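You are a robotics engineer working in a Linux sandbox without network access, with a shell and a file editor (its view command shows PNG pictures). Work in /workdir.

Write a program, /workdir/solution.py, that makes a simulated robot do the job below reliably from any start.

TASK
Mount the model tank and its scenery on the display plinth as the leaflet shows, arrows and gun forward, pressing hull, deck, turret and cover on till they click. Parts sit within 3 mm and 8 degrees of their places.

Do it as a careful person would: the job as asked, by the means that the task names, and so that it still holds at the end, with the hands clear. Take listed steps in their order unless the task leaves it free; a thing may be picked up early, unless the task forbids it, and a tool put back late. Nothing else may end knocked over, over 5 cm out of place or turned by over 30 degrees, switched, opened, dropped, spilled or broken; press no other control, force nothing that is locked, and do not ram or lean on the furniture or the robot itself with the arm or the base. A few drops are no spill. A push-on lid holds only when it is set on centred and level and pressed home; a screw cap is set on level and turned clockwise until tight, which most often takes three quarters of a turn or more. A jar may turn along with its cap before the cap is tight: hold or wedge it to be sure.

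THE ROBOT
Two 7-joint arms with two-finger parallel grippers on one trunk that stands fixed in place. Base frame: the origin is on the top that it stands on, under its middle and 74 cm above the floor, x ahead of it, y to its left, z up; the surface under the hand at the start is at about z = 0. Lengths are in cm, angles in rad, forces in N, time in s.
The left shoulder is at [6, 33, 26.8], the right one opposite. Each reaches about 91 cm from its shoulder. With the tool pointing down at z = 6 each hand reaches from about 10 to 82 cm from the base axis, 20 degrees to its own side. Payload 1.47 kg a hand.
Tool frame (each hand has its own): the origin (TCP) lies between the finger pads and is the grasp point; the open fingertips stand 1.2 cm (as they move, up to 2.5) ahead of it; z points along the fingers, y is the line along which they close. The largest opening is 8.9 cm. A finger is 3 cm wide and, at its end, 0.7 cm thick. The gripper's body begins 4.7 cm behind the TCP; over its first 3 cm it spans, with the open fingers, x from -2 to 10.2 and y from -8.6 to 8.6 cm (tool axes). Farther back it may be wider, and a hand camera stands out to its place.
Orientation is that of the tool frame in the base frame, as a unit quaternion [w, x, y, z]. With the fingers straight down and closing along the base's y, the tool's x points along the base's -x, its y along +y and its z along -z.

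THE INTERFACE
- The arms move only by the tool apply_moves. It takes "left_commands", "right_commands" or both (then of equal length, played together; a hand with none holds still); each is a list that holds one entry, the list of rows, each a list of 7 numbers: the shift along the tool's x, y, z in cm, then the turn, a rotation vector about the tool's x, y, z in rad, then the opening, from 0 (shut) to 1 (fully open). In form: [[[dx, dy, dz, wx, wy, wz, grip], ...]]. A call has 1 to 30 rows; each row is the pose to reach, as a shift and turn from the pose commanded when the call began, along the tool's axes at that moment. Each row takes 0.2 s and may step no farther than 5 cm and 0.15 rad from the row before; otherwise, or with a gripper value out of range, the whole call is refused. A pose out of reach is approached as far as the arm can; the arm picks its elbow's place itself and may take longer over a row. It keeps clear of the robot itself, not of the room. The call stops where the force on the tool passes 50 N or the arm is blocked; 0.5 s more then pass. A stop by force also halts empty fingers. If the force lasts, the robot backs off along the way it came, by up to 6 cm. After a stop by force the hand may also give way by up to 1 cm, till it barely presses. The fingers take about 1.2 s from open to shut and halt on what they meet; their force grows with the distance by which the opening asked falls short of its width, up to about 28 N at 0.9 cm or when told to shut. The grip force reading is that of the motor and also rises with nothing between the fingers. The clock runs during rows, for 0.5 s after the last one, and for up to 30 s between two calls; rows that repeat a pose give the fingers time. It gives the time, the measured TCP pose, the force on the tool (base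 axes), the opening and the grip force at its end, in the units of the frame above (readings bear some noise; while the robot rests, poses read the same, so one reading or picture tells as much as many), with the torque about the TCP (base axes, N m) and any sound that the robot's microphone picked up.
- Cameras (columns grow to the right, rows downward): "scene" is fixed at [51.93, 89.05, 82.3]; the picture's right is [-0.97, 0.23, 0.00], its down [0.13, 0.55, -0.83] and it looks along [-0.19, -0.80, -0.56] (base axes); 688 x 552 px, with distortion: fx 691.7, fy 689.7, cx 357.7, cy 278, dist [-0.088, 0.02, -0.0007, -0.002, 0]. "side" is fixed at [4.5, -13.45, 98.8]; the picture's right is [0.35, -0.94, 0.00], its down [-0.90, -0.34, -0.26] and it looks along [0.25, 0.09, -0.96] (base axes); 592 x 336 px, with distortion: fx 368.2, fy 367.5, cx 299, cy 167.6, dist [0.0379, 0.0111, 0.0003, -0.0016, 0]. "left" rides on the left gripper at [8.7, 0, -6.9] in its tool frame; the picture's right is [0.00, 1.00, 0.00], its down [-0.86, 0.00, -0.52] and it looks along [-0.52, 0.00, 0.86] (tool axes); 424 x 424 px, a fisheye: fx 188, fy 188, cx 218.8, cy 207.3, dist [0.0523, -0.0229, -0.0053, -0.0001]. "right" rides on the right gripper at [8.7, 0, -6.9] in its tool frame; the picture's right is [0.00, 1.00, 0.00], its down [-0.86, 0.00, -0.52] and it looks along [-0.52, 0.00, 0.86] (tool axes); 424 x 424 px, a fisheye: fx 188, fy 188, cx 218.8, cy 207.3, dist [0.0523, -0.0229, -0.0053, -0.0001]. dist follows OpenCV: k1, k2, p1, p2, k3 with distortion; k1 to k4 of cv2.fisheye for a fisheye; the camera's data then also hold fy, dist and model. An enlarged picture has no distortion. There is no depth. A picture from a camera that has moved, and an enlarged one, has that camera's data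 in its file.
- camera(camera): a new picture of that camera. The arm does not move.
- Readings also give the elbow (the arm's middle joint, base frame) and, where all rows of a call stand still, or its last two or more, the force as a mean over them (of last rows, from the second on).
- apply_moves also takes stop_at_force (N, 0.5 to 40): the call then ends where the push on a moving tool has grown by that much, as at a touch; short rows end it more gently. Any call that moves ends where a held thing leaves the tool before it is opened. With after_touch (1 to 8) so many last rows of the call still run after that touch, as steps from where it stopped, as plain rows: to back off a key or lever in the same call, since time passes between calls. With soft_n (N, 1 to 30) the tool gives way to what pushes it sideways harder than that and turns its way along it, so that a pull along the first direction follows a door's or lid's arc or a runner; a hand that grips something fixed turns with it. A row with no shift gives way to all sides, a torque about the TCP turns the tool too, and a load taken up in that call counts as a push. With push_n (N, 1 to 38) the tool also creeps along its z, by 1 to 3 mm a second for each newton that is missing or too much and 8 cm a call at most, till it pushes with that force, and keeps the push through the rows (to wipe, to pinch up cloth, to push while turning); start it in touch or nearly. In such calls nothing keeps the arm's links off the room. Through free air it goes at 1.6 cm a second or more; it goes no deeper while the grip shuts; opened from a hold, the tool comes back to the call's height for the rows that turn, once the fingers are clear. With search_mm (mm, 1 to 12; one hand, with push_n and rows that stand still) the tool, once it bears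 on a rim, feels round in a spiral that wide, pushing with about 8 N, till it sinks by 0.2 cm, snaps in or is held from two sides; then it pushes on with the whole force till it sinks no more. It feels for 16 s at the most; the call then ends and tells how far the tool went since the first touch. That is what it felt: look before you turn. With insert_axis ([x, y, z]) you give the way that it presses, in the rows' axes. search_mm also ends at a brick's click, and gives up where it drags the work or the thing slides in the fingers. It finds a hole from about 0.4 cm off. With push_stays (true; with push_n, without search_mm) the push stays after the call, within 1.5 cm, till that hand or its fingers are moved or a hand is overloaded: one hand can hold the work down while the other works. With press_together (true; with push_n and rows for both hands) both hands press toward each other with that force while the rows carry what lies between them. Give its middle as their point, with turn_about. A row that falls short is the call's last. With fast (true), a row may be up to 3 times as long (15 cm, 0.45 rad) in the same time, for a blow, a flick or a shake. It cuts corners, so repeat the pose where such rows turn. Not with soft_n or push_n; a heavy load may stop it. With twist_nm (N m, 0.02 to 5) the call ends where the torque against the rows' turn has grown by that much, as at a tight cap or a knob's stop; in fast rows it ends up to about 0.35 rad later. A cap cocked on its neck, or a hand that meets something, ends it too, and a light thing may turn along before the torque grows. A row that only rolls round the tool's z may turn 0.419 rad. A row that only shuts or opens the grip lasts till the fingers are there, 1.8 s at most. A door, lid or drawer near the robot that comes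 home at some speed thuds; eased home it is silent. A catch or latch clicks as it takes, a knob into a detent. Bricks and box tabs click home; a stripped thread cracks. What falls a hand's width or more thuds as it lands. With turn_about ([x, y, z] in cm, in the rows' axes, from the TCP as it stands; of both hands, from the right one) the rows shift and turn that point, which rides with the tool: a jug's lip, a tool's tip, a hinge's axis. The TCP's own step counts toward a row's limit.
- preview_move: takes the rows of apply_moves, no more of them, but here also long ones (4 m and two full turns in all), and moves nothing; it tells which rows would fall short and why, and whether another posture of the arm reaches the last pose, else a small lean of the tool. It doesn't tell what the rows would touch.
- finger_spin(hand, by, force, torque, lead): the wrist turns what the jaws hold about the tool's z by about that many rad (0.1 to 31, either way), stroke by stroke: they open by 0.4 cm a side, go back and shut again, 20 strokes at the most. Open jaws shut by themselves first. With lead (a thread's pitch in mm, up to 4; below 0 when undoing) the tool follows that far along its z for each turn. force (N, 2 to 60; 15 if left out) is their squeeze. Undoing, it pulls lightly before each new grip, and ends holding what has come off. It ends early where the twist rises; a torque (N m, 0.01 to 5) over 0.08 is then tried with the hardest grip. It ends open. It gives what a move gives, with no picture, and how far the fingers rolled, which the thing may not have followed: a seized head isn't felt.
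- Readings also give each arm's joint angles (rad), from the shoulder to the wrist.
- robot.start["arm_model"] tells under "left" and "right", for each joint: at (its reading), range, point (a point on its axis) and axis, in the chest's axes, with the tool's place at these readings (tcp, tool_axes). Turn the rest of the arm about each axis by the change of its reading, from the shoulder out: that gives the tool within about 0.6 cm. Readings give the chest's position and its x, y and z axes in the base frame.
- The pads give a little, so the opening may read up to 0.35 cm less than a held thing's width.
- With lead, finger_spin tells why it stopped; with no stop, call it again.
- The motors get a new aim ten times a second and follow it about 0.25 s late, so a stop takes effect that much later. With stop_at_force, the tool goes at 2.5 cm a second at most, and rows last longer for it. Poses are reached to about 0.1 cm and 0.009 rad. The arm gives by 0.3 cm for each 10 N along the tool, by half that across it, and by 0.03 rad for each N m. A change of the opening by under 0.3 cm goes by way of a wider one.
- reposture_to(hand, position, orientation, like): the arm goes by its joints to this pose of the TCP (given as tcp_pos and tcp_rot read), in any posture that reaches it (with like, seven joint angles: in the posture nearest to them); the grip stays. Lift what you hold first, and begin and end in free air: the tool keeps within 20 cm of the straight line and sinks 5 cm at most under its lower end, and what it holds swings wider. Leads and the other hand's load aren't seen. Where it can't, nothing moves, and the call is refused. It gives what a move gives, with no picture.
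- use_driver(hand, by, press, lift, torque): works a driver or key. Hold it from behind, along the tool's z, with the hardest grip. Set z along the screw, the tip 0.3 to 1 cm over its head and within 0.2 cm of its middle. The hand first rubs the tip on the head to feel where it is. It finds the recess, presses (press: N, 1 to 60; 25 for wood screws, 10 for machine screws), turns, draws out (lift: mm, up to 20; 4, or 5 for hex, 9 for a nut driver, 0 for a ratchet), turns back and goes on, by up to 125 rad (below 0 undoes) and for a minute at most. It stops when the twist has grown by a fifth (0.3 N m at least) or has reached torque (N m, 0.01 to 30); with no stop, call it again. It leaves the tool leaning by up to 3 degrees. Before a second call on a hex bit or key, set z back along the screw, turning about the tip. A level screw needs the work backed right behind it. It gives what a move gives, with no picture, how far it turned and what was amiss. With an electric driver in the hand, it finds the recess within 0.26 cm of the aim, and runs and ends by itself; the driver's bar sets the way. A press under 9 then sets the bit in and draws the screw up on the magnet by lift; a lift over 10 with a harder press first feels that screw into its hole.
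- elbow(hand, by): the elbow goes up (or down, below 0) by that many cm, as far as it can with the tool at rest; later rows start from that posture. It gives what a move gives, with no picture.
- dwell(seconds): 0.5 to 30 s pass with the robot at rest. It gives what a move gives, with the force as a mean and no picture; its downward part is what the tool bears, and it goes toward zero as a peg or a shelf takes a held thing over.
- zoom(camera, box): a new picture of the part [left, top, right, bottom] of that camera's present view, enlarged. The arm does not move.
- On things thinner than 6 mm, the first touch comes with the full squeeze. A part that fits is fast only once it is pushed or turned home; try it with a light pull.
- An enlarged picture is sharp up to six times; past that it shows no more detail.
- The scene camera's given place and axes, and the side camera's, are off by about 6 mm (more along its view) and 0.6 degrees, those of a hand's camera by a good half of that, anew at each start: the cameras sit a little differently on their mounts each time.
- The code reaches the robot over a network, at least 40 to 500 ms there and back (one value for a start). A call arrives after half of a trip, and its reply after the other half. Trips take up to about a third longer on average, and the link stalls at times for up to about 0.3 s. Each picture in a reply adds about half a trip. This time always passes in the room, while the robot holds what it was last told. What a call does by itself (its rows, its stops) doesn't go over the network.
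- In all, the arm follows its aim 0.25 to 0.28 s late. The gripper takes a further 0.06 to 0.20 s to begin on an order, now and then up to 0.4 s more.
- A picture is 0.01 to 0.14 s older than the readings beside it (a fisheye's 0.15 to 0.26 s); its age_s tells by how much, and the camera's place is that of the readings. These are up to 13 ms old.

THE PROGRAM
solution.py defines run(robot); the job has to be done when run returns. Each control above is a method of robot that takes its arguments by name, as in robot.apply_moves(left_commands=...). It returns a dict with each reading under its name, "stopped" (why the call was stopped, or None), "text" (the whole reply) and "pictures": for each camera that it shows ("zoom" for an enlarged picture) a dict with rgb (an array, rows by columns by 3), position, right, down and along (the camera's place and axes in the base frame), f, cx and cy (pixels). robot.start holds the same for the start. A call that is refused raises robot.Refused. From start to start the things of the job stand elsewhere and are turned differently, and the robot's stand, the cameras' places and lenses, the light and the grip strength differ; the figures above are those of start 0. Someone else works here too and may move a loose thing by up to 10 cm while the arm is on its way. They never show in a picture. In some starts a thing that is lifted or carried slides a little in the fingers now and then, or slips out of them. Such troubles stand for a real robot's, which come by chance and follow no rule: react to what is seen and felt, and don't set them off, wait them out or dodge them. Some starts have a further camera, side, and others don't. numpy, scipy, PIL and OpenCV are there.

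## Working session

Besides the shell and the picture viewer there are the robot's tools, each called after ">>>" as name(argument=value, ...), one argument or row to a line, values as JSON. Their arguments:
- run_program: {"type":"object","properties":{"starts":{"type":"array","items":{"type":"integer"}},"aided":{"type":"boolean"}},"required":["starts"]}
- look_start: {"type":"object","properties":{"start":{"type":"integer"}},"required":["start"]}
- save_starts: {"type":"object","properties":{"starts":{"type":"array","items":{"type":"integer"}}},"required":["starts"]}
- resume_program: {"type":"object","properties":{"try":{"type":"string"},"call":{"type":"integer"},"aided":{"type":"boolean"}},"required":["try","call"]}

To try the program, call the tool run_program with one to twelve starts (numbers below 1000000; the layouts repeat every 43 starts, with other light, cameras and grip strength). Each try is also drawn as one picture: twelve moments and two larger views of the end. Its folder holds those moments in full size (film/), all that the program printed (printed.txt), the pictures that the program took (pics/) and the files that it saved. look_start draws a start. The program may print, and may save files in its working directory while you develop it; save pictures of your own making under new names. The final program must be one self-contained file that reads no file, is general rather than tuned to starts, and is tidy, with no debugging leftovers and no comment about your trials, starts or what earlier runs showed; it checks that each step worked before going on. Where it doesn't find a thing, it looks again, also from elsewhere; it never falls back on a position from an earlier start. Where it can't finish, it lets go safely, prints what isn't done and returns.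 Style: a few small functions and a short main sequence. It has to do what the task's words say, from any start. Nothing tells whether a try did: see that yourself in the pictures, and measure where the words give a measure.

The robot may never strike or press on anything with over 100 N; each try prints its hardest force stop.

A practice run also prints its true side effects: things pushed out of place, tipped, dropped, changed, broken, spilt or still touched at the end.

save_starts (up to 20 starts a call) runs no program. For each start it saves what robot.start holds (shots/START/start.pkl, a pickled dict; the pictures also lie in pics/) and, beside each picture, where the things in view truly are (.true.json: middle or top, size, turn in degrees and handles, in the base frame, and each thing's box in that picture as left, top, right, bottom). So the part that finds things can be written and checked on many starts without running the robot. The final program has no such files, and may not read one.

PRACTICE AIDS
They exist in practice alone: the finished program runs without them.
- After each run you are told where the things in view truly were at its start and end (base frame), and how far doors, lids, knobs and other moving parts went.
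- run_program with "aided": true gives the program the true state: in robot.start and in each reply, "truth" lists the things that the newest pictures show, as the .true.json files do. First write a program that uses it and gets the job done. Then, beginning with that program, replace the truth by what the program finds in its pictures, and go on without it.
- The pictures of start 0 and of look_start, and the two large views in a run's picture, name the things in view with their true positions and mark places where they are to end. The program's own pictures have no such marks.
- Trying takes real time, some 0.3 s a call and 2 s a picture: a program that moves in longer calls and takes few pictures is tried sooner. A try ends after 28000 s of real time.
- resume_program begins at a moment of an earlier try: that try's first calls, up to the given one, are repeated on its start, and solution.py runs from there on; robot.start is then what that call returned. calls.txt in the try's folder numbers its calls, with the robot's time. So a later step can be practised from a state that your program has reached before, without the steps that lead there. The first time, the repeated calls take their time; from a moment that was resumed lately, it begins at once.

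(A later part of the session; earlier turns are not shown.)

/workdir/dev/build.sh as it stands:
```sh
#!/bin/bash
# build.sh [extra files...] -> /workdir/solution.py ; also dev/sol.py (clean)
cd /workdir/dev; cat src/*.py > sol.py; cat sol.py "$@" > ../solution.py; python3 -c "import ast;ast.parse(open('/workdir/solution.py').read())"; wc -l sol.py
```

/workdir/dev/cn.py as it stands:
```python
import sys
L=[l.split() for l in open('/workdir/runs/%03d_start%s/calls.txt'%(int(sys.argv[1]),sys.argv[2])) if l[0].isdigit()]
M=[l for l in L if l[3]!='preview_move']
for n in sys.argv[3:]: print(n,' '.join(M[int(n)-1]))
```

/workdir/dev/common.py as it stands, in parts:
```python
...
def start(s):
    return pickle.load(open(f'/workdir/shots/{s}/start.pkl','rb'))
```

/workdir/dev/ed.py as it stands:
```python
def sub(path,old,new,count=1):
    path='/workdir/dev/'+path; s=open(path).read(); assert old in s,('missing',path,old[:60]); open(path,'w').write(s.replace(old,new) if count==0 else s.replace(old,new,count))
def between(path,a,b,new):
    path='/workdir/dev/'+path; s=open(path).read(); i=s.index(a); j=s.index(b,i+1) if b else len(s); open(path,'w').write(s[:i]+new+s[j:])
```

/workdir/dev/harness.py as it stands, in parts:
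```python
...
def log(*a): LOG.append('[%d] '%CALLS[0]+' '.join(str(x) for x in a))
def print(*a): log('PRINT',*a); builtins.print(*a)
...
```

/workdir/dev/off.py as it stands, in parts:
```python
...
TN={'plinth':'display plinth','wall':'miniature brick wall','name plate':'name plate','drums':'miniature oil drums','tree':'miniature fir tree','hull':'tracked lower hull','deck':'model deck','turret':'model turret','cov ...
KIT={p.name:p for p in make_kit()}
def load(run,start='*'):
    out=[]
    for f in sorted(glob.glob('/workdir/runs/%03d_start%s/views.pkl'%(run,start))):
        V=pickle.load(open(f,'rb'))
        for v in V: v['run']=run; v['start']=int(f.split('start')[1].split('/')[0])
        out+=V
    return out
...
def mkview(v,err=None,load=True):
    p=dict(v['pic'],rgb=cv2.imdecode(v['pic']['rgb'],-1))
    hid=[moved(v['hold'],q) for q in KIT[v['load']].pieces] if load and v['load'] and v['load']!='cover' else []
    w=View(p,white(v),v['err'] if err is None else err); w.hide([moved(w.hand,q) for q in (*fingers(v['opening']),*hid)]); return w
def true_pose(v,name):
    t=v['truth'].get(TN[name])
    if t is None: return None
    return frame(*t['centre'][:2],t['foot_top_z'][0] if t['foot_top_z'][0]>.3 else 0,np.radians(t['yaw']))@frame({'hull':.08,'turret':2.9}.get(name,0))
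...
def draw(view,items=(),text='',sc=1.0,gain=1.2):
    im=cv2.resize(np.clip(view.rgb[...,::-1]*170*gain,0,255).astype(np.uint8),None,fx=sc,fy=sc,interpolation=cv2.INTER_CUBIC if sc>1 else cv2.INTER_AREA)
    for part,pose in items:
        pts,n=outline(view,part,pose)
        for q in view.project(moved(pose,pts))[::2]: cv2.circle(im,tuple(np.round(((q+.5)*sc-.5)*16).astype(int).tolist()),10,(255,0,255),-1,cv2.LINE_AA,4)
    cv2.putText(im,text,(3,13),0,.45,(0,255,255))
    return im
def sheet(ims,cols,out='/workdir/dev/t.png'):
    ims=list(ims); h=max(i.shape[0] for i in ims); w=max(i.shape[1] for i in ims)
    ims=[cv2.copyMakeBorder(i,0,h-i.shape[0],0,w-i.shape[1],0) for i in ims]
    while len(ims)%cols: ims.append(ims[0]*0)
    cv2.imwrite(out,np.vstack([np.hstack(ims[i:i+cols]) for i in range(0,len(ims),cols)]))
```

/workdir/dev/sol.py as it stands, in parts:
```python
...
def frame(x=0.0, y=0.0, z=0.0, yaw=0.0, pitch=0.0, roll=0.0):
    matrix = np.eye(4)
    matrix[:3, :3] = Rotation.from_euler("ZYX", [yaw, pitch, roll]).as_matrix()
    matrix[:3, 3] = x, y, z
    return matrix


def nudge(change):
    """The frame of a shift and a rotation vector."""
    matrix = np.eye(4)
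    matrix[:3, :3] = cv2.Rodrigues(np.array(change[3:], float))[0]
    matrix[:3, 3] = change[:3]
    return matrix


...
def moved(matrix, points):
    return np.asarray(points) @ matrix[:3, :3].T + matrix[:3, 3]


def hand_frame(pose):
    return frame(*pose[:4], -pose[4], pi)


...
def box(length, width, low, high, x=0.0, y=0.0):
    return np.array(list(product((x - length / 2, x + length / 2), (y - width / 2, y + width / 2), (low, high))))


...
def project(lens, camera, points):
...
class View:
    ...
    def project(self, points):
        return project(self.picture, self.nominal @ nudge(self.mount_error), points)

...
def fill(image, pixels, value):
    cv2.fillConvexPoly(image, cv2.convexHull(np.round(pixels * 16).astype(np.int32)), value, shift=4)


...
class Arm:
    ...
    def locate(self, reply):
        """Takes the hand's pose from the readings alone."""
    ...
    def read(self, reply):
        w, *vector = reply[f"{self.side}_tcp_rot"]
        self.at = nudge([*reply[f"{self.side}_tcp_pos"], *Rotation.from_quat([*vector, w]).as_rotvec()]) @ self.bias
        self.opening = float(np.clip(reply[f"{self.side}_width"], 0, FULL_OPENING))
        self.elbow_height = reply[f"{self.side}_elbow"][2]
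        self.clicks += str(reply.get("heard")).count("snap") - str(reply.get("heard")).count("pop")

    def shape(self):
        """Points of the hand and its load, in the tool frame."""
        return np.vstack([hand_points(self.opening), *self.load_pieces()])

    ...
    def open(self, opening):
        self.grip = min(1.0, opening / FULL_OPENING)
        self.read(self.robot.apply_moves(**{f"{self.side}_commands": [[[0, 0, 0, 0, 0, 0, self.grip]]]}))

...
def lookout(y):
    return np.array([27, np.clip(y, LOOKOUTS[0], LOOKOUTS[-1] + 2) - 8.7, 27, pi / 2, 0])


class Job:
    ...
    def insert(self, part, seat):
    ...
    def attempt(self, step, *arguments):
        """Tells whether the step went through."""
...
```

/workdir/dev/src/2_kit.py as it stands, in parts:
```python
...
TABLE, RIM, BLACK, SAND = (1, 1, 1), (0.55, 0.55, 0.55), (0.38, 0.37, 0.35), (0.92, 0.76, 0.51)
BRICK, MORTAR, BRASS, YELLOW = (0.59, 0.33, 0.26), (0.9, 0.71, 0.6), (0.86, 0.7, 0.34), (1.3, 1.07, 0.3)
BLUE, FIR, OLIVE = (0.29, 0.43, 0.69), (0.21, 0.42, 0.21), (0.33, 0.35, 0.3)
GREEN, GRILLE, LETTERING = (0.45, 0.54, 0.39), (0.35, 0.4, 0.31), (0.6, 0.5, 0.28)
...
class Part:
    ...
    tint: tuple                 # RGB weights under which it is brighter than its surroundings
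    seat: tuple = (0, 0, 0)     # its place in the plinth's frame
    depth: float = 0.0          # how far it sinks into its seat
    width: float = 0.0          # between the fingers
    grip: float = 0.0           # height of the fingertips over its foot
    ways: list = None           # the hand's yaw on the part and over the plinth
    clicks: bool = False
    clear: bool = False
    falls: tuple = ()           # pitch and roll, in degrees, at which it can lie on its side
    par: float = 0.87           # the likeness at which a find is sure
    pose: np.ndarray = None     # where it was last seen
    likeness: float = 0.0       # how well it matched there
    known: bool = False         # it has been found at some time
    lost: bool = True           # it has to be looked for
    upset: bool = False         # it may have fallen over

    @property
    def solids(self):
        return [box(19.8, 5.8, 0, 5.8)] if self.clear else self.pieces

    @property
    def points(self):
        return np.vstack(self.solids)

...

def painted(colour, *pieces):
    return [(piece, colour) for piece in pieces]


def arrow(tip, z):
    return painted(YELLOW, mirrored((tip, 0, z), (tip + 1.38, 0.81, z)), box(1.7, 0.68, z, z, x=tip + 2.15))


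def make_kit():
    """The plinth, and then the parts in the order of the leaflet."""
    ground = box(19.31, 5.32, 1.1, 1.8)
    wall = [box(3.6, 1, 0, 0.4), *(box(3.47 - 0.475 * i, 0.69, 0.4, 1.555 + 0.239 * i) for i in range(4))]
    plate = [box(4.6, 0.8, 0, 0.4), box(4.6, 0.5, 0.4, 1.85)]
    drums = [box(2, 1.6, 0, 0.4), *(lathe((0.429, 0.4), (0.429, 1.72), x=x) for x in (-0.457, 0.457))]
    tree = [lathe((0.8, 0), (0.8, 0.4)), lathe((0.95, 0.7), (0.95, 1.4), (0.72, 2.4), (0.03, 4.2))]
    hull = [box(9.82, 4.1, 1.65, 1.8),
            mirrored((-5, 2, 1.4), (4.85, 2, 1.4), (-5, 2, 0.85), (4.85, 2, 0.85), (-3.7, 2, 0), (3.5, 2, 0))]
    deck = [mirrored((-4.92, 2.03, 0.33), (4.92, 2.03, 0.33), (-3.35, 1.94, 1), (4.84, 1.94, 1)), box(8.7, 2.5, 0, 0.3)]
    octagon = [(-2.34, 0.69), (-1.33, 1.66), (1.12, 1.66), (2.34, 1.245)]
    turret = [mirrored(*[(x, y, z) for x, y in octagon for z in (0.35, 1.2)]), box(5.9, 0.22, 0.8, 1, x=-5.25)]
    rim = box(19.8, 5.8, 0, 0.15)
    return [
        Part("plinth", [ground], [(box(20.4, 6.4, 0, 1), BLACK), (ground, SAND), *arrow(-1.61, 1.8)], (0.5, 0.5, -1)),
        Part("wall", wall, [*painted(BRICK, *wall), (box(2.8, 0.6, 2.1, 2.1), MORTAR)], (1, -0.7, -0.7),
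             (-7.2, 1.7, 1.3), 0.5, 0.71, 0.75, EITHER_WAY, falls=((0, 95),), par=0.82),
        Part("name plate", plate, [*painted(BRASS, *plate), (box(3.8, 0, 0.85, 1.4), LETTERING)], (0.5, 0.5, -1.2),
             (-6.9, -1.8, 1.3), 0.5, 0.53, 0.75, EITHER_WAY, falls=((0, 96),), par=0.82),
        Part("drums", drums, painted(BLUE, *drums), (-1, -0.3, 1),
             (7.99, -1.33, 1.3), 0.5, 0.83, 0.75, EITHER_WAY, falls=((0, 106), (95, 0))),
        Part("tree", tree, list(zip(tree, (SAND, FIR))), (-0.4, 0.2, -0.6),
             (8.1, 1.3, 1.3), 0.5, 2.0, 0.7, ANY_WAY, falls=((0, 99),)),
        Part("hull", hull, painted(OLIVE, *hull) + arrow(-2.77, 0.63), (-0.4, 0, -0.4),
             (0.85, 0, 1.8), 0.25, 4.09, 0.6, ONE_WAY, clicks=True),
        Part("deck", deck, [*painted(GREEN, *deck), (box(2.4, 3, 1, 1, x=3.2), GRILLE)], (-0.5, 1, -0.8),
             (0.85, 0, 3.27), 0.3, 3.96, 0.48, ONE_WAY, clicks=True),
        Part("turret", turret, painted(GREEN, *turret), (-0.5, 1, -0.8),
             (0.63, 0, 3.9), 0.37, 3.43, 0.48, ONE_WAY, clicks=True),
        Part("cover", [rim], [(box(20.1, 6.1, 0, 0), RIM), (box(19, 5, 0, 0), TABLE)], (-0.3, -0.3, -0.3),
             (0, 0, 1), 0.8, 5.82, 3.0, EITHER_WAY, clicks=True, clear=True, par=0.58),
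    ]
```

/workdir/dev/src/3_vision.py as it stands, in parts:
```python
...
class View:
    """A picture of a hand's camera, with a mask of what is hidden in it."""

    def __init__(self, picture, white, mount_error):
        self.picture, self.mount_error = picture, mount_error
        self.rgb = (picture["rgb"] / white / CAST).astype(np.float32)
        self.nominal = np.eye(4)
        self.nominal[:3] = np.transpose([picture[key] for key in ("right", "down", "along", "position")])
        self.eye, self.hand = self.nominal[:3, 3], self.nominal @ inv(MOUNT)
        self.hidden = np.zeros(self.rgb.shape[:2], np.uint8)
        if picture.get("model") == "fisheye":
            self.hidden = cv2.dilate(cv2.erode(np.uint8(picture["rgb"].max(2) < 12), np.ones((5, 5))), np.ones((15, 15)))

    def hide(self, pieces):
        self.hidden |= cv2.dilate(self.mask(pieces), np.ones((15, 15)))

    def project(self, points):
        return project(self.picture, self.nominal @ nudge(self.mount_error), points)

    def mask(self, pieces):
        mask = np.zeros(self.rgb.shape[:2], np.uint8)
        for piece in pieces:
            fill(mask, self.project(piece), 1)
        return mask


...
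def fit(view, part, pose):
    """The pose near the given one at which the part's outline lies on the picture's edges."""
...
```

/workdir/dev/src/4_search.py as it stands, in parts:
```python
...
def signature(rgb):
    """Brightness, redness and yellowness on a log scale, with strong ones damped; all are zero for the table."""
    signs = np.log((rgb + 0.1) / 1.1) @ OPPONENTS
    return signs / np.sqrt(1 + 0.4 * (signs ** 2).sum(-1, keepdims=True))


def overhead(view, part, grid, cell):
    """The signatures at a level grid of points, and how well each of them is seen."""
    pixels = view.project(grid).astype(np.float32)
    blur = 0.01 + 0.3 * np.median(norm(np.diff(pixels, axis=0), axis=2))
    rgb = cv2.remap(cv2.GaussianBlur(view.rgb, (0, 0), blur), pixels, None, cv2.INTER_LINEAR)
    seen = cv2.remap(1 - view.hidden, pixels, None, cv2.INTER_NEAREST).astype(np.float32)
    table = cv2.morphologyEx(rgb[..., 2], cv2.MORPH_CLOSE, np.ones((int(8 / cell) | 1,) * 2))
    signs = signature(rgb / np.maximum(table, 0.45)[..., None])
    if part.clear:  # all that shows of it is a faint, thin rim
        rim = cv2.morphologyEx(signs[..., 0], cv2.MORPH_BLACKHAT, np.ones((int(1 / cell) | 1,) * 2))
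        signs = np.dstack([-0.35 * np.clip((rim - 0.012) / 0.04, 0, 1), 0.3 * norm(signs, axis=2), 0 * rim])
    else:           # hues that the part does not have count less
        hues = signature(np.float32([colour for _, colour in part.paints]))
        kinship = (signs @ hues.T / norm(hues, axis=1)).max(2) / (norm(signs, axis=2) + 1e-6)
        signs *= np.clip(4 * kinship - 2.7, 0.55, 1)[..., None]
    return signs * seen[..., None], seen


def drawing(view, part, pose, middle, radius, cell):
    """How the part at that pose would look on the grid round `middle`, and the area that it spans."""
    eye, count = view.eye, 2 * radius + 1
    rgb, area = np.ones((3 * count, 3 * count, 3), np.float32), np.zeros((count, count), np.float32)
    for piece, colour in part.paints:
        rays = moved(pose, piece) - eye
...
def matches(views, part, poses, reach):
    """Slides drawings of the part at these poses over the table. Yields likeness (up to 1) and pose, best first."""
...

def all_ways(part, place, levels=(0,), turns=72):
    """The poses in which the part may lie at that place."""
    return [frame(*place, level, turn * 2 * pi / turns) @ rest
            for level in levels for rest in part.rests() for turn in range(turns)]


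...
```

>>> run_program(
  starts=[13,30],
  aided=true,
)

```text
start 13: the program ran to its end; ended at 49 s after 368 calls; force stops 0; side effects: none; picture: runs/041_start13/film.png
truly, at the start (base frame, cm): display plinth middle [18.8, 2.3, 1.2], turned 165.0 degrees; miniature brick wall middle [42.8, -32.5, 1.2], turned -100.0 degrees; name plate middle [43.2, -3.8, 1.0], turned -153.0 degrees; miniature fir tree middle [25.7, -7.1, 2.1], turned 33.0 degrees; miniature oil drums middle [27.7, 17.6, 0.9], turned 142.0 degrees; tracked lower hull middle [6.1, -23.7, 0.9], turned -16.0 degrees; model deck middle [27.3, -24.2, 0.5], turned -89.0 degrees; model turret middle [30.1, -13.6, 0.7], turned -19.0 degrees; clear display cover middle [38.2, 12.8, 2.9], turned -89.0 degrees; display case leaflet middle [58.6, -6.3, 13.3], turned -88.0 degrees; toy tank carton middle [62.0, 29.1, 15.0], turned -92.0 degrees; toy tank carton middle [62.0, 29.5, 5.0], turned -89.0 degrees; turret roof middle [31.6, 45.1, 0.8], turned -84.0 degrees; commander figure middle [40.0, 46.0, 1.7], turned -90.0 degrees
truly, at the end (base frame, cm): display plinth middle [18.8, 2.3, 1.2], turned 165.0 degrees; miniature brick wall middle [42.8, -32.5, 1.2], turned -100.0 degrees; name plate middle [43.2, -3.8, 1.0], turned -153.0 degrees; miniature fir tree middle [25.7, -7.1, 2.1], turned 33.0 degrees; miniature oil drums middle [27.7, 17.6, 0.9], turned 142.0 degrees; tracked lower hull middle [6.1, -23.7, 0.9], turned -16.0 degrees; model deck middle [27.3, -24.2, 0.5], turned -89.0 degrees; model turret middle [30.1, -13.6, 0.7], turned -19.0 degrees; clear display cover middle [38.2, 12.8, 2.9], turned -89.0 degrees; display case leaflet middle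 [58.6, -6.3, 13.3], turned -88.0 degrees

start 30: the program ran to its end; ended at 125 s after 368 calls; force stops 0; side effects: none; picture: runs/041_start30/film.png
truly, at the start (base frame, cm): display plinth middle [12.8, -16.0, 1.2], turned -93.0 degrees; miniature brick wall middle [33.4, -25.5, 1.2], turned -61.0 degrees; name plate middle [41.8, -33.4, 1.0], turned -149.0 degrees; miniature fir tree middle [19.6, -17.0, 2.1], turned 144.0 degrees; miniature oil drums middle [46.5, -25.3, 0.9], turned -42.0 degrees; tracked lower hull middle [27.4, -37.7, 0.9], turned -10.0 degrees; model deck middle [16.1, -35.3, 0.5], turned -99.0 degrees; model turret middle [26.7, -45.1, 0.7], turned 4.0 degrees; clear display cover middle [32.3, 13.9, 2.9], turned -145.0 degrees; display case leaflet middle [59.3, -17.9, 13.3], turned -91.0 degrees; toy tank carton middle [62.0, 19.1, 15.0], turned -92.0 degrees; toy tank carton middle [62.0, 19.5, 5.0], turned -89.0 degrees
truly, at the end (base frame, cm): display plinth middle [12.8, -16.0, 1.2], turned -93.0 degrees; miniature brick wall middle [33.4, -25.5, 1.2], turned -61.0 degrees; name plate middle [41.8, -33.4, 1.0], turned -149.0 degrees; miniature fir tree middle [19.6, -17.0, 2.1], turned 144.0 degrees; miniature oil drums middle [46.5, -25.3, 0.9], turned -42.0 degrees; tracked lower hull middle [27.4, -37.7, 0.9], turned -10.0 degrees; model deck middle [16.1, -35.3, 0.5], turned -99.0 degrees; model turret middle [26.7, -45.1, 0.7], turned 4.0 degrees; clear display cover middle [32.3, 13.9, 2.9], turned -145.0 degrees; display case leaflet middle [59.3, -17.9, 13.3], turned -91.0 degrees; toy tank carton middle [62.0, 19.1, 15.0], turned -92.0 degrees; toy tank carton middle [62.0, 19.5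, 5.0], turned -89.0 degrees; turret roof middle [31.5, 35.1, 0.8], turned -84.0 degrees; commander figure middle [40.0, 36.0, 1.7], turned -90.0 degrees; toy turret middle [22.0, 35.1, 1.0], turned -95.0 degrees
```

```bash
cd /workdir/dev; cat > k1.py <<'E'
from off import *
import re,collections
D=[]
for f in glob.glob('../runs/041_*/prev.pkl'): D+=pickle.load(open(f,'rb'))
rows=[]
for side,g,post,P,t in D:
    m=re.search(r'\(row (\d+): ([^;]*); short by ([\d.]+) cm and ([\d.]+) rad',t)
    rows.append((side,g,post,P,int(m[1])-1 if m else 99,m[2][:32] if m else 'ok',float(m[3]) if m else 0))
if __name__=='__main__':
    print(len(D),D[0][4][:600])
    print(collections.Counter((r[0],r[2][1],r[5],r[4]>7) for r in rows).most_common(16))
E
python3 k1.py; tail -3 ../runs/041_start13/log.txt
```

```text
720 right hand would fall short: row 7, 8, 9, 10, 11, 12, 13, 15, 16, 17, 18, 19, 20, 21, 22, 23, 24, 25, 26 (row 7: the arm would meet the robot's body; short by 14.3 cm and 0.157 rad; no clear posture reaches the last pose from here)
[(('right', -33, "the arm would meet the robot's b", True), 207), (('right', 0, "the arm would meet the robot's b", True), 99), (('left', -33, 'the arm would meet the other arm', True), 62), (('right', -33, 'joint 2, 4 at its end (1 is at t', False), 56), (('left', 0, "the arm would meet the robot's b", True), 39), (('right', -33, 'joint 2, 4 at its end (1 is at t', True), 33), (('right', 0, "the arm would meet the robot's b", False), 28), (('right', -33, 'joint 4 at its end (1 is at the ', True), 28), (('left', -33, "the arm would meet the robot's b", True), 27), (('left', -33, 'the arm would meet the other arm', False), 25), (('left', -33, 'the arm is stretched', False), 22), (('right', -33, "the arm would meet the robot's b", False), 16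), (('right', 0, 'joint 2, 4 at its end (1 is at t', False), 15), (('left', 0, "the arm would meet the robot's b", False), 14), (('right', -33, 'joint 4 at its end (1 is at the ', False), 13), (('right', -33, 'joint 4, 7 at its end (1 is at t', True), 8)]
[8] END real 319 cpu 2 pics 0
```

```bash
cd /workdir/dev; cat > k2.py <<'E'
from k1 import *
pts=np.array([(0,0,z) for z in (2.5,0,-3,-6,-9,-12,-15,-18,-21,-24.7)]+[(8.7,0,-6.9),(0,5,-3),(0,5,-6),(0,5,-10)])
print(pts.T)
for key in [('right',-33),('right',0),('left',-33),('left',0)]:
  for g in (1,0):
    ok=[];bad=[]
    for side,gg,post,P,i,why,sh in rows:
        if (side,post[1])!=key or gg!=g or i<8: continue
        d=lambda p: norm(moved(hand_frame(p),pts)[:,:2]-post[:2],axis=1)
        ok+=[d(p) for p in P[7:i]]
        if 'meet' in why: bad.append(d(P[i]))
    m=np.min(ok,0); print(key,g,len(bad),m.round(1),'unexplained',np.percentile([(b-m).min() for b in bad],[10,50,75,90,100]).round(1))
E
python3 k2.py
```

```text
[[  0.    0.    0.    0.    0.    0.    0.    0.    0.    0.    8.7   0.    0.    0. ]
 [  0.    0.    0.    0.    0.    0.    0.    0.    0.    0.    0.    5.    5.    5. ]
 [  2.5   0.   -3.   -6.   -9.  -12.  -15.  -18.  -21.  -24.7  -6.9  -3.   -6.  -10. ]]
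('right', -33) 1 110 [ 7.9  9.  10.2 11.4 12.4 12.8 13.1 13.3 13.6 13.9  7.1  8.6  9.5 10.1] unexplained [-0.5  1.   2.3  3.1  5.4]
('right', -33) 0 97 [ 7.8  9.  10.  11.  12.  12.5 12.7 12.9 13.1 13.3  7.5  6.2  7.2  8. ] unexplained [-0.9  0.1  0.7  3.   5.5]
('right', 0) 1 51 [2.2 3.  4.1 5.  4.7 4.3 3.9 3.4 2.6 2.4 0.7 3.9 3.9 4. ] unexplained [-0.8  1.6  3.1  3.9  6.4]
('right', 0) 0 50 [4.  5.  4.8 4.6 4.4 4.2 4.  3.9 3.2 1.2 2.2 1.4 1.8 1.3] unexplained [-1.   1.   1.8  2.9  4.4]
('left', -33) 1 43 [ 6.9  9.  11.6 13.  13.1 12.5 11.9 11.4 10.9 10.3  8.6  9.4 10.1 10.1] unexplained [-0.9  0.8  2.7  3.8  6. ]
('left', -33) 0 46 [ 7.8  9.  10.3 11.7 11.9 12.  12.1 12.1 11.9 11.1  7.6  7.4  7.   6.9] unexplained [-1.   1.   3.8  4.9  6.7]
('left', 0) 1 21 [5.3 6.  6.4 6.7 5.8 4.6 3.6 3.1 3.1 3.6 6.3 3.9 4.2 5.1] unexplained [-1.  -0.1  2.4  3.1  4.1]
('left', 0) 0 18 [4.5 6.  7.5 8.4 8.2 6.8 5.3 3.8 2.4 1.3 2.7 4.9 5.6 6.5] unexplained [-1.  -0.5  0.4  1.1  2.5]
```

```bash
cd /workdir/dev; cat > k2.py <<'E'
from k1 import *
pts=np.array([(x,y,z) for z in np.arange(-26,3.1,1.5) for x in (-6,-3,0,3,6,9) for y in (0,2,4,6,8)],float)
for g in (1,0):
    ok=[];bad=[];B=[]
    for side,gg,post,P,i,why,sh in rows:
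        if post[1]!=-33 or gg!=g or i<8 or side!='right': continue
        d=lambda p: np.minimum(*[norm(moved(hand_frame(p),pts*(1,s,1))[:,:2]-post[:2],axis=1) for s in (1,-1)])
        ok+=[d(p) for p in P[7:i]]
        if 'meet' in why: bad.append(d(P[i])); B.append(P[i])
    m=np.min(ok,0); E=np.array(bad)<m+.3; left=np.ones(len(E),bool); print(g,len(E))
    for _ in range(7):
        k=E[left].sum(0).argmax(); print('  ',pts[k],m[k].round(1),E[left,k].sum()); left&=~E[:,k]
    for b in np.array(B)[left][:8]: print('     ',b.round(1))
E
python3 k2.py; python3 - <<'E'
import cv2,numpy as np
a=cv2.imread('/workdir/shots/13/pics/000_scene.png'); b=cv2.imread('/workdir/shots/13/pics/000_side.png'); print(a.shape,b.shape)
b=cv2.resize(b,None,fx=a.shape[0]/b.shape[0],fy=a.shape[0]/b.shape[0]); cv2.imwrite('/workdir/dev/t.png',np.hstack([a,b[:a.shape[0]]]))
E
```

```text
1 110
   [ 0.   4.  -0.5] 8.3 21
   [ 0.   6.  -9.5] 9.0 16
   [ 9.   0.  -9.5] 8.4 12
   [0.  0.  2.5] 7.9 7
   [-3.   6.   2.5] 4.9 5
   [-3.   8.  -3.5] 5.8 4
   [ -6.    2.  -24.5] 8.1 3
      [ 22.5 -23.5   3.   -1.8  -0.1]
      [ 20.8 -46.4   3.    1.3  -0.5]
      [ 16.  -23.2   3.   -1.    0.5]
      [ 23.5 -29.    3.    2.2  -0.1]
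      [ 20.  -42.7   3.    0.5   0.7]
      [  5.5 -18.    3.    1.4  -0.1]
      [ 15.9 -31.3   3.    3.2   0.7]
      [ 16.7 -27.6  10.    2.7   1.1]
0 97
   [ 0.   0.  -0.5] 9.2 31
   [ 9.   0.  -9.5] 8.4 15
   [ 0.   2.  -6.5] 10.0 13
   [9. 6. 1.] 0.7 4
   [ 0.  4. -8.] 8.5 3
   [ -6.    0.  -12.5] 7.6 2
   [ 3.   6.  -3.5] 4.5 2
      [ 14.  -40.6  10.   -2.5   0.9]
      [ 13.8 -42.1   3.   -0.5  -0.2]
      [ 16.  -33.   10.    0.5  -0.6]
      [ 18.1 -37.7   3.    2.3   0.4]
      [ 13.3 -39.8  10.   -3.9   1. ]
      [ 17.3 -21.6   3.    2.8   0.1]
      [ 15.3 -36.7  10.    0.3  -0.6]
      [ 26.  -33.3   3.   -0.2   0.1]
(552, 688, 3) (336, 592, 3)
```

View /workdir/dev/t.png

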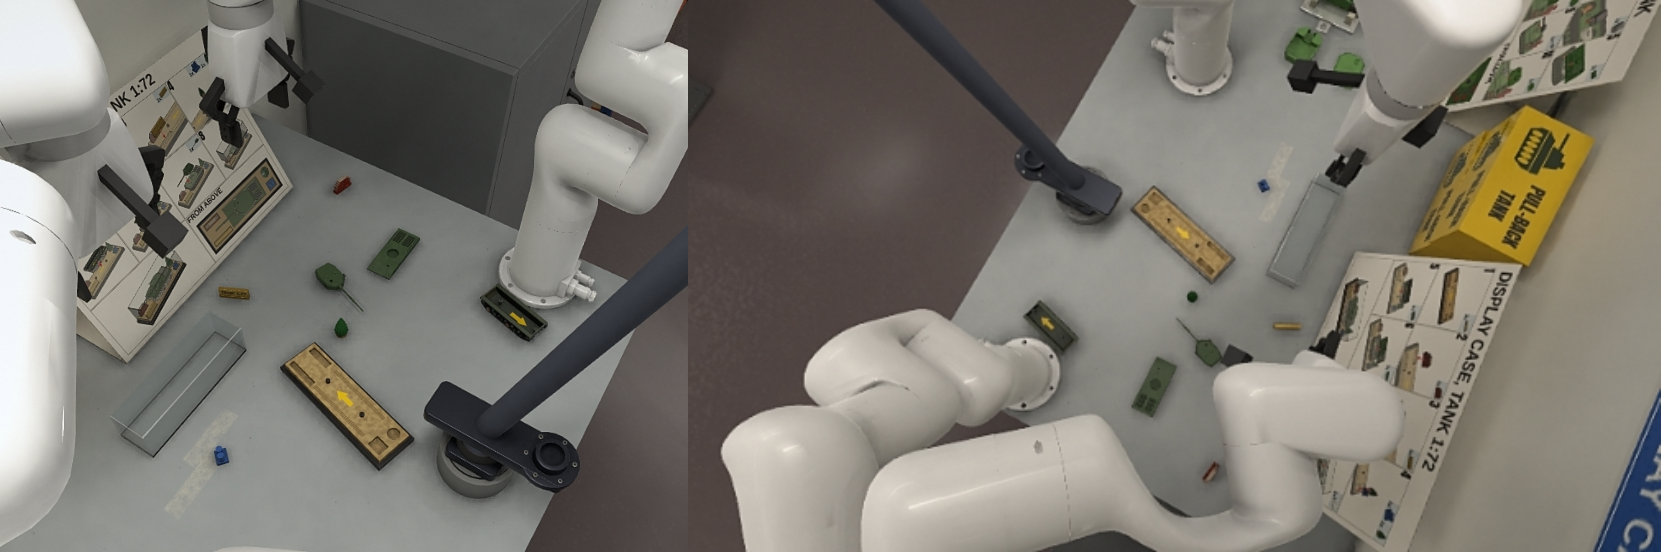

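```bash
cd /workdir/dev; python3 cn.py 39 54 166; ls ../runs/039_start54; grep -n "" ../runs/039_start54/calls.txt | sed -n 172,186p | cut -c1-200; grep -n "WARN elbow\|preview" ../runs/039_start54/log.txt | head -5 | cut -c1-250; python3 - <<'E'
import pickle,numpy as np
s=pickle.load(open('/workdir/shots/0/start.pkl','rb'))
m=s['arm_model']['right']
print([ (j['range']) for j in (m['joints'] if 'joints' in m else m)])
E
```

```text
166 183 390.1 s apply_moves
calls.txt
film
film.png
log.txt
pics
printed.txt
solution.py
views.pkl
172:172 364.6 s apply_moves
173:173 368.1 s apply_moves
174:174 369.3 s apply_moves
175:175 374.2 s apply_moves
176:176 376.1 s apply_moves
177:177 378.8 s apply_moves
178:178 383.5 s apply_moves
179:179 384.5 s apply_moves
180:180 386.1 s apply_moves
181:181 387.9 s apply_moves
182:182 388.1 s zoom
183:183 390.1 s apply_moves
184:184 393.2 s apply_moves
185:185 394.1 s apply_moves
186:186 395.4 s apply_movesTraceback (most recent call last):
  File "<stdin>", line 4, in <module>
TypeError: string indices must be integers, not 'str'
```

```bash
cd /workdir/dev; cat > x5.py <<'E'

def _run(robot):
    robot.start['pictures']={s:robot.camera(camera=s)['pictures'][s] for s in ('left','right')}
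    job=Job(robot); job.arm=arm=job.right
    def st(t): log(t,arm.pose.round(2),robot.last['right_joint angles'],robot.last['right_elbow'],[l[:200] for l in robot.last['text'].split('\n') if 'reach' in l])
    st('start')
    job.attempt(arm.travel,lookout(-16)); st('travel')
    goal=np.array((36,-30,26,0,0.)); *vector, w = Rotation.from_matrix(hand_frame(goal)[:3, :3]).as_quat().tolist()
    arm.locate(robot.reposture_to(hand='right', position=goal[:3].tolist(), orientation=[w, *vector],like=[0,-.3,0,2.1,0,1.3,0])); st('repost')
    job.attempt(arm.travel,lookout(-16)); st('travel')
E
./build.sh harness.py x5.py
```

```text
1041 sol.py
```

>>> resume_program(
  try="039_start54",
  call=183,
  aided=true,
)

```text
start 54: the program ran to its end; ended at 405 s after 5 calls; force stops 0; side effects: none; picture: runs/042_start54/film.png
truly, at the start (base frame, cm): display plinth middle [21.3, -3.7, 1.2], turned 149.0 degrees; miniature brick wall middle [35.3, -36.5, 1.2], turned 142.0 degrees; name plate middle [27.7, 8.4, 1.0], turned 42.0 degrees; miniature fir tree middle [36.4, 6.2, 2.1], turned 152.0 degrees; miniature oil drums middle [36.5, -10.7, 0.9], turned 45.0 degrees; tracked lower hull middle [26.9, -26.3, 0.9], turned 175.0 degrees; model deck middle [45.7, -14.7, 0.5], turned -126.0 degrees; model turret middle [47.4, -32.0, 0.7], turned 108.0 degrees; clear display cover middle [36.6, 17.5, 2.9], turned -166.0 degrees; display case leaflet middle [62.8, -7.1, 13.3], turned -90.0 degrees; toy tank carton middle [67.0, 29.1, 15.0], turned -92.0 degrees; toy tank carton middle [67.0, 29.5, 5.0], turned -89.0 degrees; commander figure middle [45.0, 46.0, 1.7], turned -90.0 degrees; turret roof middle [36.6, 45.1, 0.8], turned -84.0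 degrees; toy turret middle [27.0, 45.1, 1.0], turned -95.0 degrees
truly, at the end (base frame, cm): display plinth middle [21.2, -3.7, 1.2], turned 148.0 degrees; miniature brick wall middle [26.5, -9.0, 2.5], turned -32.0 degrees; name plate middle [27.7, 8.4, 1.0], turned 42.0 degrees; miniature fir tree middle [36.4, 6.2, 2.1], turned 152.0 degrees; miniature oil drums middle [36.5, -10.7, 0.9], turned 45.0 degrees; tracked lower hull middle [26.9, -26.3, 0.9], turned 175.0 degrees; model deck middle [45.7, -14.7, 0.5], turned -126.0 degrees; model turret middle [47.4, -32.0, 0.7], turned 108.0 degrees; clear display cover middle [36.6, 17.5, 2.9], turned -166.0 degrees; toy tank carton middle [67.0, 29.1, 15.0], turned -92.0 degrees; display case leaflet middle [62.8, -7.1, 13.3], turned -90.0 degrees; commander figure middle [45.0, 46.0, 1.7], turned -90.0 degrees
Setback: the right arm fell short.
```

```bash
cd /workdir/runs; cat 042_start54/log.txt | cut -c1-420
```

```text
[2] start [26.63 -9.07 10.22 -3.69  0.73] [2.852, -0.73, -2.279, 2.016, -3.018, -0.993, 0.998] [28.06, -35.54, 46.37] []
[3]    right [ 26.48 -10.79  24.1 ] F [-1.0, 0.1, -0.2] w 8.86 None  ['SHORT']
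[3] PRINT Setback: the right arm fell short.
[3] travel [ 26.48 -10.79  24.1   -3.13   0.65] [3.06, -0.499, -2.276, 1.775, -3.06, -1.499, 0.771] [23.19, -30.19, 51.04] ['right hand out of reach, approached as far as the arm can: row 9 (row 9: joint 1, 5 at its end (1 is at the shoulder); short by 0.1 cm and 0.07 rad)']
[4] repost [ 36.   -30.    26.02   0.     0.  ] [-0.34, -0.653, 0.354, 2.485, 0.22, 1.286, -0.117] [-6.52, -26.56, 53.12] []
[5] travel [ 27.   -24.7   27.     1.57   0.  ] [0.201, -0.92, 0.12, 2.625, 0.099, 1.436, -1.309] [-14.0, -36.22, 48.98] []
[5] END real 8 cpu 0 pics 0
```

```bash
cd /workdir/dev; cp -r src src_039; cat > c1.py <<'E'
# collect inspect pairs after the survey, whose place is near the true part
from off import *
C=[]
for r in map(int,sys.argv[1:]):
  for f in sorted(glob.glob('/workdir/runs/%03d_start*/log.txt'%r)):
    s=int(f.split('start')[1].split('/')[0]); V=[v for v in load(r,s) if 'inspect' in v['stack'] and 'find' in v['stack']]; seen={}
    for a,b in zip(V[::2],V[1::2]):
        t=b['truth'].get(TN[a['tag']])
        if t is None: continue
        w=mkview(a); px=w.project(np.array([t['centre']]))[0]/w.rgb.shape[1]
        if abs(px-.5).max()>.2: continue
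        k=(a['tag'],*np.round(t['centre']));seen[k]=seen.get(k,0)+1
        if seen[k]<=2: C.append((a,b))
pickle.dump(C,open('pairs%s.pkl'%sys.argv[1],'wb')); print(len(C))
for a,b in C:
    t=b['truth'][TN[a['tag']]]; P=true_pose(b,'plinth'); q=moved(inv(P),t['centre'])
    if max(abs(q[0])-10,abs(q[1])-3)<5: print(a['run'],a['start'],a['call'],a['tag'],q.round(1),t['tilt'],t['foot_top_z'])
E
python3 c1.py 39 37
```

```text
77
39 47 82 wall [-12.3  -0.9   1.2] 0 [0.0, 2.3]
39 47 276 hull [ 3.5 -5.8  0.9] 0 [0.0, 1.8]
39 47 323 hull [ 3.6 -5.8  0.9] 0 [0.0, 1.8]
39 52 84 wall [-11.6   5.7   0.4] 95 [-0.1, 1.0]
39 52 107 wall [-11.6   5.7   0.4] 95 [-0.1, 1.0]
39 54 82 wall [-9.7  4.1  1.2] 0 [0.0, 2.3]
39 54 96 wall [-9.7  4.1  1.2] 0 [0.0, 2.3]
39 57 243 tree [-1.   1.7  2.6] 99 [0.9, 4.3]
39 57 374 hull [1.  0.3 2.9] 1 [2.0, 3.8]
39 57 497 turret [2.9 5.4 0.7] 180 [0.0, 1.5]
39 57 507 turret [2.9 5.4 0.7] 180 [0.0, 1.5]
39 57 693 turret [3.  6.9 0.7] 180 [0.0, 1.5]
39 58 115 name plate [10.6  7.   1. ] 0 [0.0, 1.9]
39 58 129 name plate [10.6  7.   1. ] 0 [0.0, 1.9]
39 58 321 hull [ 6.5 -1.2  3.4] 21 [1.8, 4.9]
39 58 340 hull [ 6.4 -1.2  3.4] 21 [1.8, 4.9]
39 58 360 hull [10.  -3.8  2.3] 27 [-0.7, 5.4]
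39 58 403 hull [10.  -3.8  2.3] 27 [-0.7, 5.4]
39 64 87 wall [-6.9  5.7  0.4] 95 [-0.1, 1.0]
39 64 113 wall [-6.9  5.7  0.4] 95 [-0.1, 1.0]
39 67 147 drums [-4.2  6.4  0.7] 106 [-0.4, 1.7]
39 67 386 hull [0.6 0.4 2.9] 4 [1.8, 4.0]
39 67 527 turret [-2.   1.6  5. ] 0 [4.3, 5.7]
39 67 545 turret [-2.   1.6  5. ] 0 [4.3, 5.7]
37 58 90 name plate [10.7  6.9  1. ] 0 [0.0, 1.9]
37 58 134 name plate [10.7  6.9  1. ] 0 [0.0, 1.9]
37 85 129 drums [ 8.  -2.2  2.2] 79 [1.3, 3.2]
37 85 139 drums [ 8.  -2.2  2.2] 79 [1.3, 3.2]
```

```bash
cd /workdir/dev; diff -rq src src_039 && echo same; ls pairs*.pkl; cat > t1.py <<'E'
from off import *
C=pickle.load(open('pairs39.pkl','rb')); ims=[]
for a,b in C:
    if (a['start'],a['call']) in ((67,527),(57,243),(85,129)):
        for v in a,b:
            w=mkview(v); ims.append(draw(w,[],'%d %d'%(v['start'],v['call']),400/w.rgb.shape[1]))
sheet(ims,3)
E
python3 t1.py
```

```text
same
pairs39.pkl
```

View /workdir/dev/t.png

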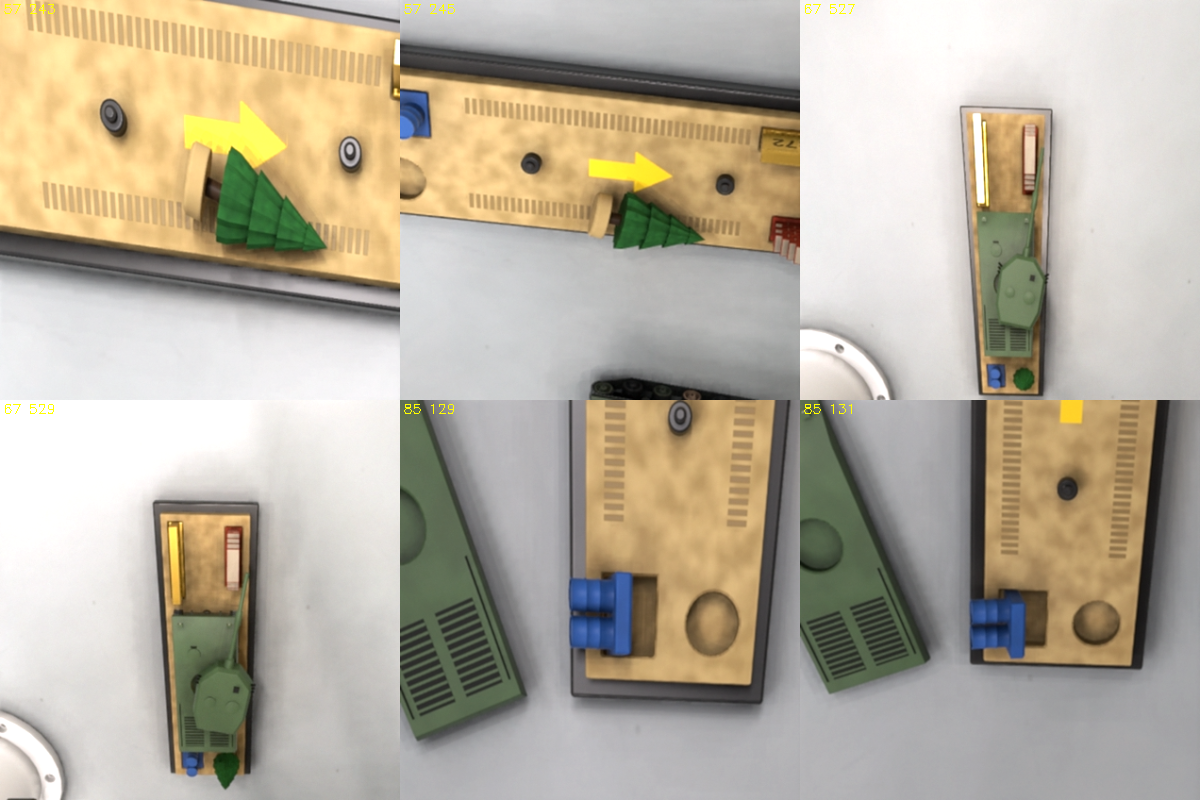

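```bash
cd /workdir/dev; cat > e1.py <<'E'
from ed import *
# ---- kit
sub('src/2_kit.py','''    falls: tuple = ()           # pitch and roll, in degrees, at which it can lie on its side
''','''    falls: tuple = ()           # pitch and roll, in degrees, at which it can lie on its side
    solids: list = None         # the room that it takes up, where that is more than the pieces
''')
between('src/2_kit.py','    upset: bool','def painted','''
    def __post_init__(self):
        self.solids = self.solids or self.pieces
        self.points = np.vstack(self.solids)
        self.radius = norm(self.points[:, :2], axis=1).max()
        self.colour = self.paints[len(self.pieces) - 1][1]

    def was_near(self, pose):
        return self.known and norm(pose[:2, 3] - self.pose[:2, 3]) < 18

    def lying(self, pitch, roll):
        """Its frame when it lies on the table, turned by so many degrees."""
        turn = frame(0, 0, 0, 0, *np.radians([pitch, roll]))
        return frame(*-turn[:2, 2], -moved(turn, self.points)[:, 2].min()) @ turn

    def rests(self):
        """The frames in which it may lie; at first it stands."""
        return [np.eye(4), *(self.lying(*fall) for fall in self.falls * self.known)]

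    def on_table(self):
        return any(np.allclose(self.pose[2], rest[2]) for rest in [*self.rests(), self.lying(0, 180)])


''')
sub('src/2_kit.py','''    ground = box(19.31, 5.32, 1.1, 1.8)
''','''    base, ground = box(20.4, 6.4, 0, 1), box(19.31, 5.32, 1.1, 1.8)
''')
sub('src/2_kit.py','''[(box(20.4, 6.4, 0, 1), BLACK), (ground, SAND), *arrow(-1.61, 1.8)], (0.5, 0.5, -1)),''','''[(base, BLACK), (ground, SAND), *arrow(-1.61, 1.8)], (0.5, 0.5, -1),
             solids=[base, ground]),''')
sub('src/2_kit.py','''painted(GREEN, *turret), (-0.5''','''[*painted(GREEN, *turret), (box(0.3, 0.3, 1.4, 1.4, -1.1, 0.68), SOOT)], (-0.5''')
sub('src/2_kit.py','''clear=True, par=0.58),''','''clear=True, par=0.58,
             solids=[box(19.8, 5.8, 0, 5.8)]),''')
sub('src/2_kit.py','''BLUE, FIR, OLIVE = (0.29, 0.43, 0.69), (0.21, 0.42, 0.21), (0.33, 0.35, 0.3)''','''BLUE, FIR, OLIVE, SOOT = (0.29, 0.43, 0.69), (0.21, 0.42, 0.21), (0.33, 0.35, 0.3), (0.25, 0.25, 0.25)''')
# ---- vision
sub('src/3_vision.py','''with a mask of what is hidden in it."""''','''with a mask of what is hidden in it and a drawing of what is expected."""''')
sub('src/3_vision.py','''        self.hidden = np.zeros(self.rgb.shape[:2], np.uint8)
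''','''        self.hidden, self.backdrop = np.zeros(self.rgb.shape[:2], np.uint8), np.ones_like(self.rgb)
''')
sub('src/3_vision.py','''        signs *= np.clip(4 * kinship - 2.7, 0.55, 1)[..., None]
''','''        signs *= np.clip(4 * kinship - 2.7, 0.55, 1)[..., None]
    backdrop = cv2.remap(view.backdrop, pixels, None, cv2.INTER_NEAREST, borderValue=TABLE)
    before = (backdrop != TABLE).any(2)     # there, only a change from the expected colour to the part's counts
    hue, behind = signature(np.float32(part.colour)), signature(backdrop[before])
    apart = norm(hue - behind, axis=1) + 1e-6
    share = (norm(signs[before] - behind, axis=1) - norm(signs[before] - hue, axis=1)) / apart
    signs[before] = np.outer(np.clip(0.5 + share, 0, 1), hue)
    seen[before] *= (apart > 0.17) & (not part.clear)
''')
sub('src/4_search.py','''def all_ways(part, place, levels=(0,), turns=72):''','''def settled(views, part, pose):
    """The best match that is found by raising and tilting the part from that pose."""
    for step in (1, 1, 1, 0.5, 0.5, 0.25):
        changes = product((0,), (0,), (0, -0.5, 0.5), (0, -0.25, 0.25), (0, -0.17, 0.17), (0, -0.1, 0.1))
        poses = [frame(z=step * change[2]) @ pose @ nudge([0, 0, 0, *np.multiply(change[3:], step)]) for change in changes]
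        likeness, pose = next(matches(views, part, [p for p in poses if moved(p, part.points)[:, 2].min() > -0.2], (1, 1)))
    return likeness, pose


def shows_top(views, part, pose):
    """Tells whether the mark on the part's top is there."""
    mark, colour = part.paints[len(part.pieces)]
    due, shares = signature(np.float32(colour)) - signature(np.float32(part.colour)), []
    for view in views:
        fitted, signs = fit(view, part, pose), signature(view.rgb)
        on_mark, on_body = (signs[view.mask([moved(fitted, piece)]) > 0] for piece in (mark, part.pieces[0]))
        shares.append((on_mark.mean(0) - np.median(on_body, axis=0)) @ due / (due @ due))
    return shares


def all_ways(part, place, levels=(0,), turns=72):''') if 'def all_ways' in open('/workdir/dev/src/4_search.py').read() else print('no')
E
grep -c "def overhead" src/3_vision.py src/4_search.py; sed -i "s#sub('src/3_vision.py','''        signs \*= #sub('src/4_search.py','''        signs *= #" e1.py; python3 e1.py; ./build.sh; python3 - <<'E'
import sys; sys.path.insert(0,'/workdir/dev')
from off import *
N='BLACK SAND YELLOW BRICK MORTAR BRASS BLUE FIR OLIVE GREEN GRILLE SOOT'.split(); S=signature(np.float32([globals()[n] for n in N]))
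for n,s in zip(N,S): print('%7s'%n,s.round(2),norm(S-s,axis=1).round(2))
E
```

```text
src/3_vision.py:0
src/4_search.py:1
1075 sol.py
  BLACK [-0.6   0.01  0.06] [0.   0.58 1.13 0.83 0.57 0.73 0.73 1.11 0.21 0.58 0.41 0.17]
   SAND [-0.21  0.09  0.48] [0.58 0.   0.72 0.73 0.33 0.31 1.16 1.25 0.64 0.73 0.69 0.73]
 YELLOW [-0.13 -0.39  1.01] [1.13 0.72 0.   1.36 1.04 0.45 1.62 1.14 1.06 0.88 0.97 1.25]
  BRICK [-0.49  0.76  0.39] [0.83 0.73 1.36 0.   0.51 0.93 1.45 1.86 1.01 1.31 1.17 0.89]
 MORTAR [-0.2   0.36  0.29] [0.57 0.33 1.04 0.51 0.   0.63 1.12 1.48 0.73 0.93 0.85 0.72]
  BRASS [-0.3  -0.09  0.72] [0.73 0.31 0.45 0.93 0.63 0.   1.32 1.15 0.71 0.7  0.7  0.86]
   BLUE [-0.45 -0.33 -0.57] [0.73 1.16 1.62 1.45 1.12 1.32 0.   1.08 0.71 0.8  0.74 0.72]
    FIR [-0.52 -1.09  0.2 ] [1.11 1.25 1.14 1.86 1.48 1.15 1.08 0.   0.9  0.55 0.71 1.13]
  OLIVE [-0.64 -0.19  0.1 ] [0.21 0.64 1.06 1.01 0.73 0.71 0.71 0.9  0.   0.4  0.2  0.25]
  GREEN [-0.45 -0.54  0.2 ] [0.58 0.73 0.88 1.31 0.93 0.7  0.8  0.55 0.4  0.   0.21 0.65]
 GRILLE [-0.59 -0.38  0.16] [0.41 0.69 0.97 1.17 0.85 0.7  0.74 0.71 0.2  0.21 0.   0.44]
   SOOT [-0.75 -0.   -0.  ] [0.17 0.73 1.25 0.89 0.72 0.86 0.72 1.13 0.25 0.65 0.44 0.  ]
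```

```bash
cd /workdir/dev; cat > c2.py <<'E'
from off import *
import time
from multiprocessing import Pool
C=sum([pickle.load(open(f,'rb')) for f in sys.argv[1:]],[])
def expect(w,v):
    P=v['poses']['plinth']; K=list(KIT.values())
    for q in K[:[k.name for k in K].index(v['tag'])]:
        for piece,c in q.paints: fill(w.backdrop,w.project(moved(P@frame(*q.seat),piece)),c)
    return w
def one(ab):
    a,b=ab; part=KIT[a['tag']]; part.known=True; t=b['truth'][TN[part.name]]; q=moved(inv(true_pose(b,'plinth')),t['centre'])
    place=true_pose(b,part.name)[:2,3] if part.name=='turret' else t['centre'][:2]
    views=[expect(mkview(v),v) for v in ab]
    near=max(abs(q[0])-10,abs(q[1])-3)<5
    l0,p0=next(matches(views,part,all_ways(part,place),(2,2)))
    if not near: return ('far',a['start'],a['call'],part.name,t['tilt'],round(l0,2),np.round(shows_top(views,part,p0),2)) if part.clicks and not part.clear else None,None
    t0=time.time()
    l1,p1=next(matches(views,part,all_ways(part,place,{1.8,max(1.8,part.seat[2]+part.depth)}),(2,2)))
    l2,p2=settled(views,part,p1 if l1>l0 else p0)
    def d(l,p):
        c=moved(p,(part.points.min(0)+part.points.max(0))/2); return '%.2f %s t%d'%(l,(c-t['centre']).round(1),np.degrees(np.arccos(p[2,2])))
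    return (a['start'],a['call'],part.name,'z',t['centre'][2],'t',t['tilt'],'|',d(l0,p0),'|',d(l1,p1),'|',d(l2,p2),'%.0fs'%(time.time()-t0)),draw(views[0],[(part,p2)],'%d %d'%(a['start'],a['call']),300/views[0].rgb.shape[1]) if t['foot_top_z'][0]>.5 or t['tilt']==27 else None
if __name__=='__main__':
    R=Pool().map(one,C)
    for r,im in R:
        if r: print(*r)
    sheet([im for r,im in R if im is not None],5)
E
python3 c2.py pairs39.pkl | sed 's/  */ /g'
```

```text
/workdir/dev/c2.py:21: RuntimeWarning: invalid value encountered in arccos
  c=moved(p,(part.points.min(0)+part.points.max(0))/2); return '%.2f %s t%d'%(l,(c-t['centre']).round(1),np.degrees(np.arccos(p[2,2])))
/workdir/dev/c2.py:21: RuntimeWarning: invalid value encountered in arccos
  c=moved(p,(part.points.min(0)+part.points.max(0))/2); return '%.2f %s t%d'%(l,(c-t['centre']).round(1),np.degrees(np.arccos(p[2,2])))
multiprocessing.pool.RemoteTraceback: 
"""
Traceback (most recent call last):
  File "/workdir/dev/c2.py", line 22, in one
    return (a['start'],a['call'],part.name,'z',t['centre'][2],'t',t['tilt'],'|',d(l0,p0),'|',d(l1,p1),'|',d(l2,p2),'%.0fs'%(time.time()-t0)),draw(views[0],[(part,p2)],'%d %d'%(a['start'],a['call']),300/views[0].rgb.shape[1]) if t['foot_top_z'][0]>.5 or t['tilt']==27 else None
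                                                                                             ~^^^^^^^
  File "/workdir/dev/c2.py", line 21, in d
    c=moved(p,(part.points.min(0)+part.points.max(0))/2); return '%.2f %s t%d'%(l,(c-t['centre']).round(1),np.degrees(np.arccos(p[2,2])))
                                                                 ~~~~~~~~~~~~~^~~~~~~~~~~~~~~~~~~~~~~~~~~~~~~~~~~~~~~~~~~~~~~~~~~~~~~~~~~
ValueError: cannot convert float NaN to integer
"""

The above exception was the direct cause of the following exception:

Traceback (most recent call last):
  File "/workdir/dev/c2.py", line 24, in <module>
    R=Pool().map(one,C)
ValueError: cannot convert float NaN to integer
```

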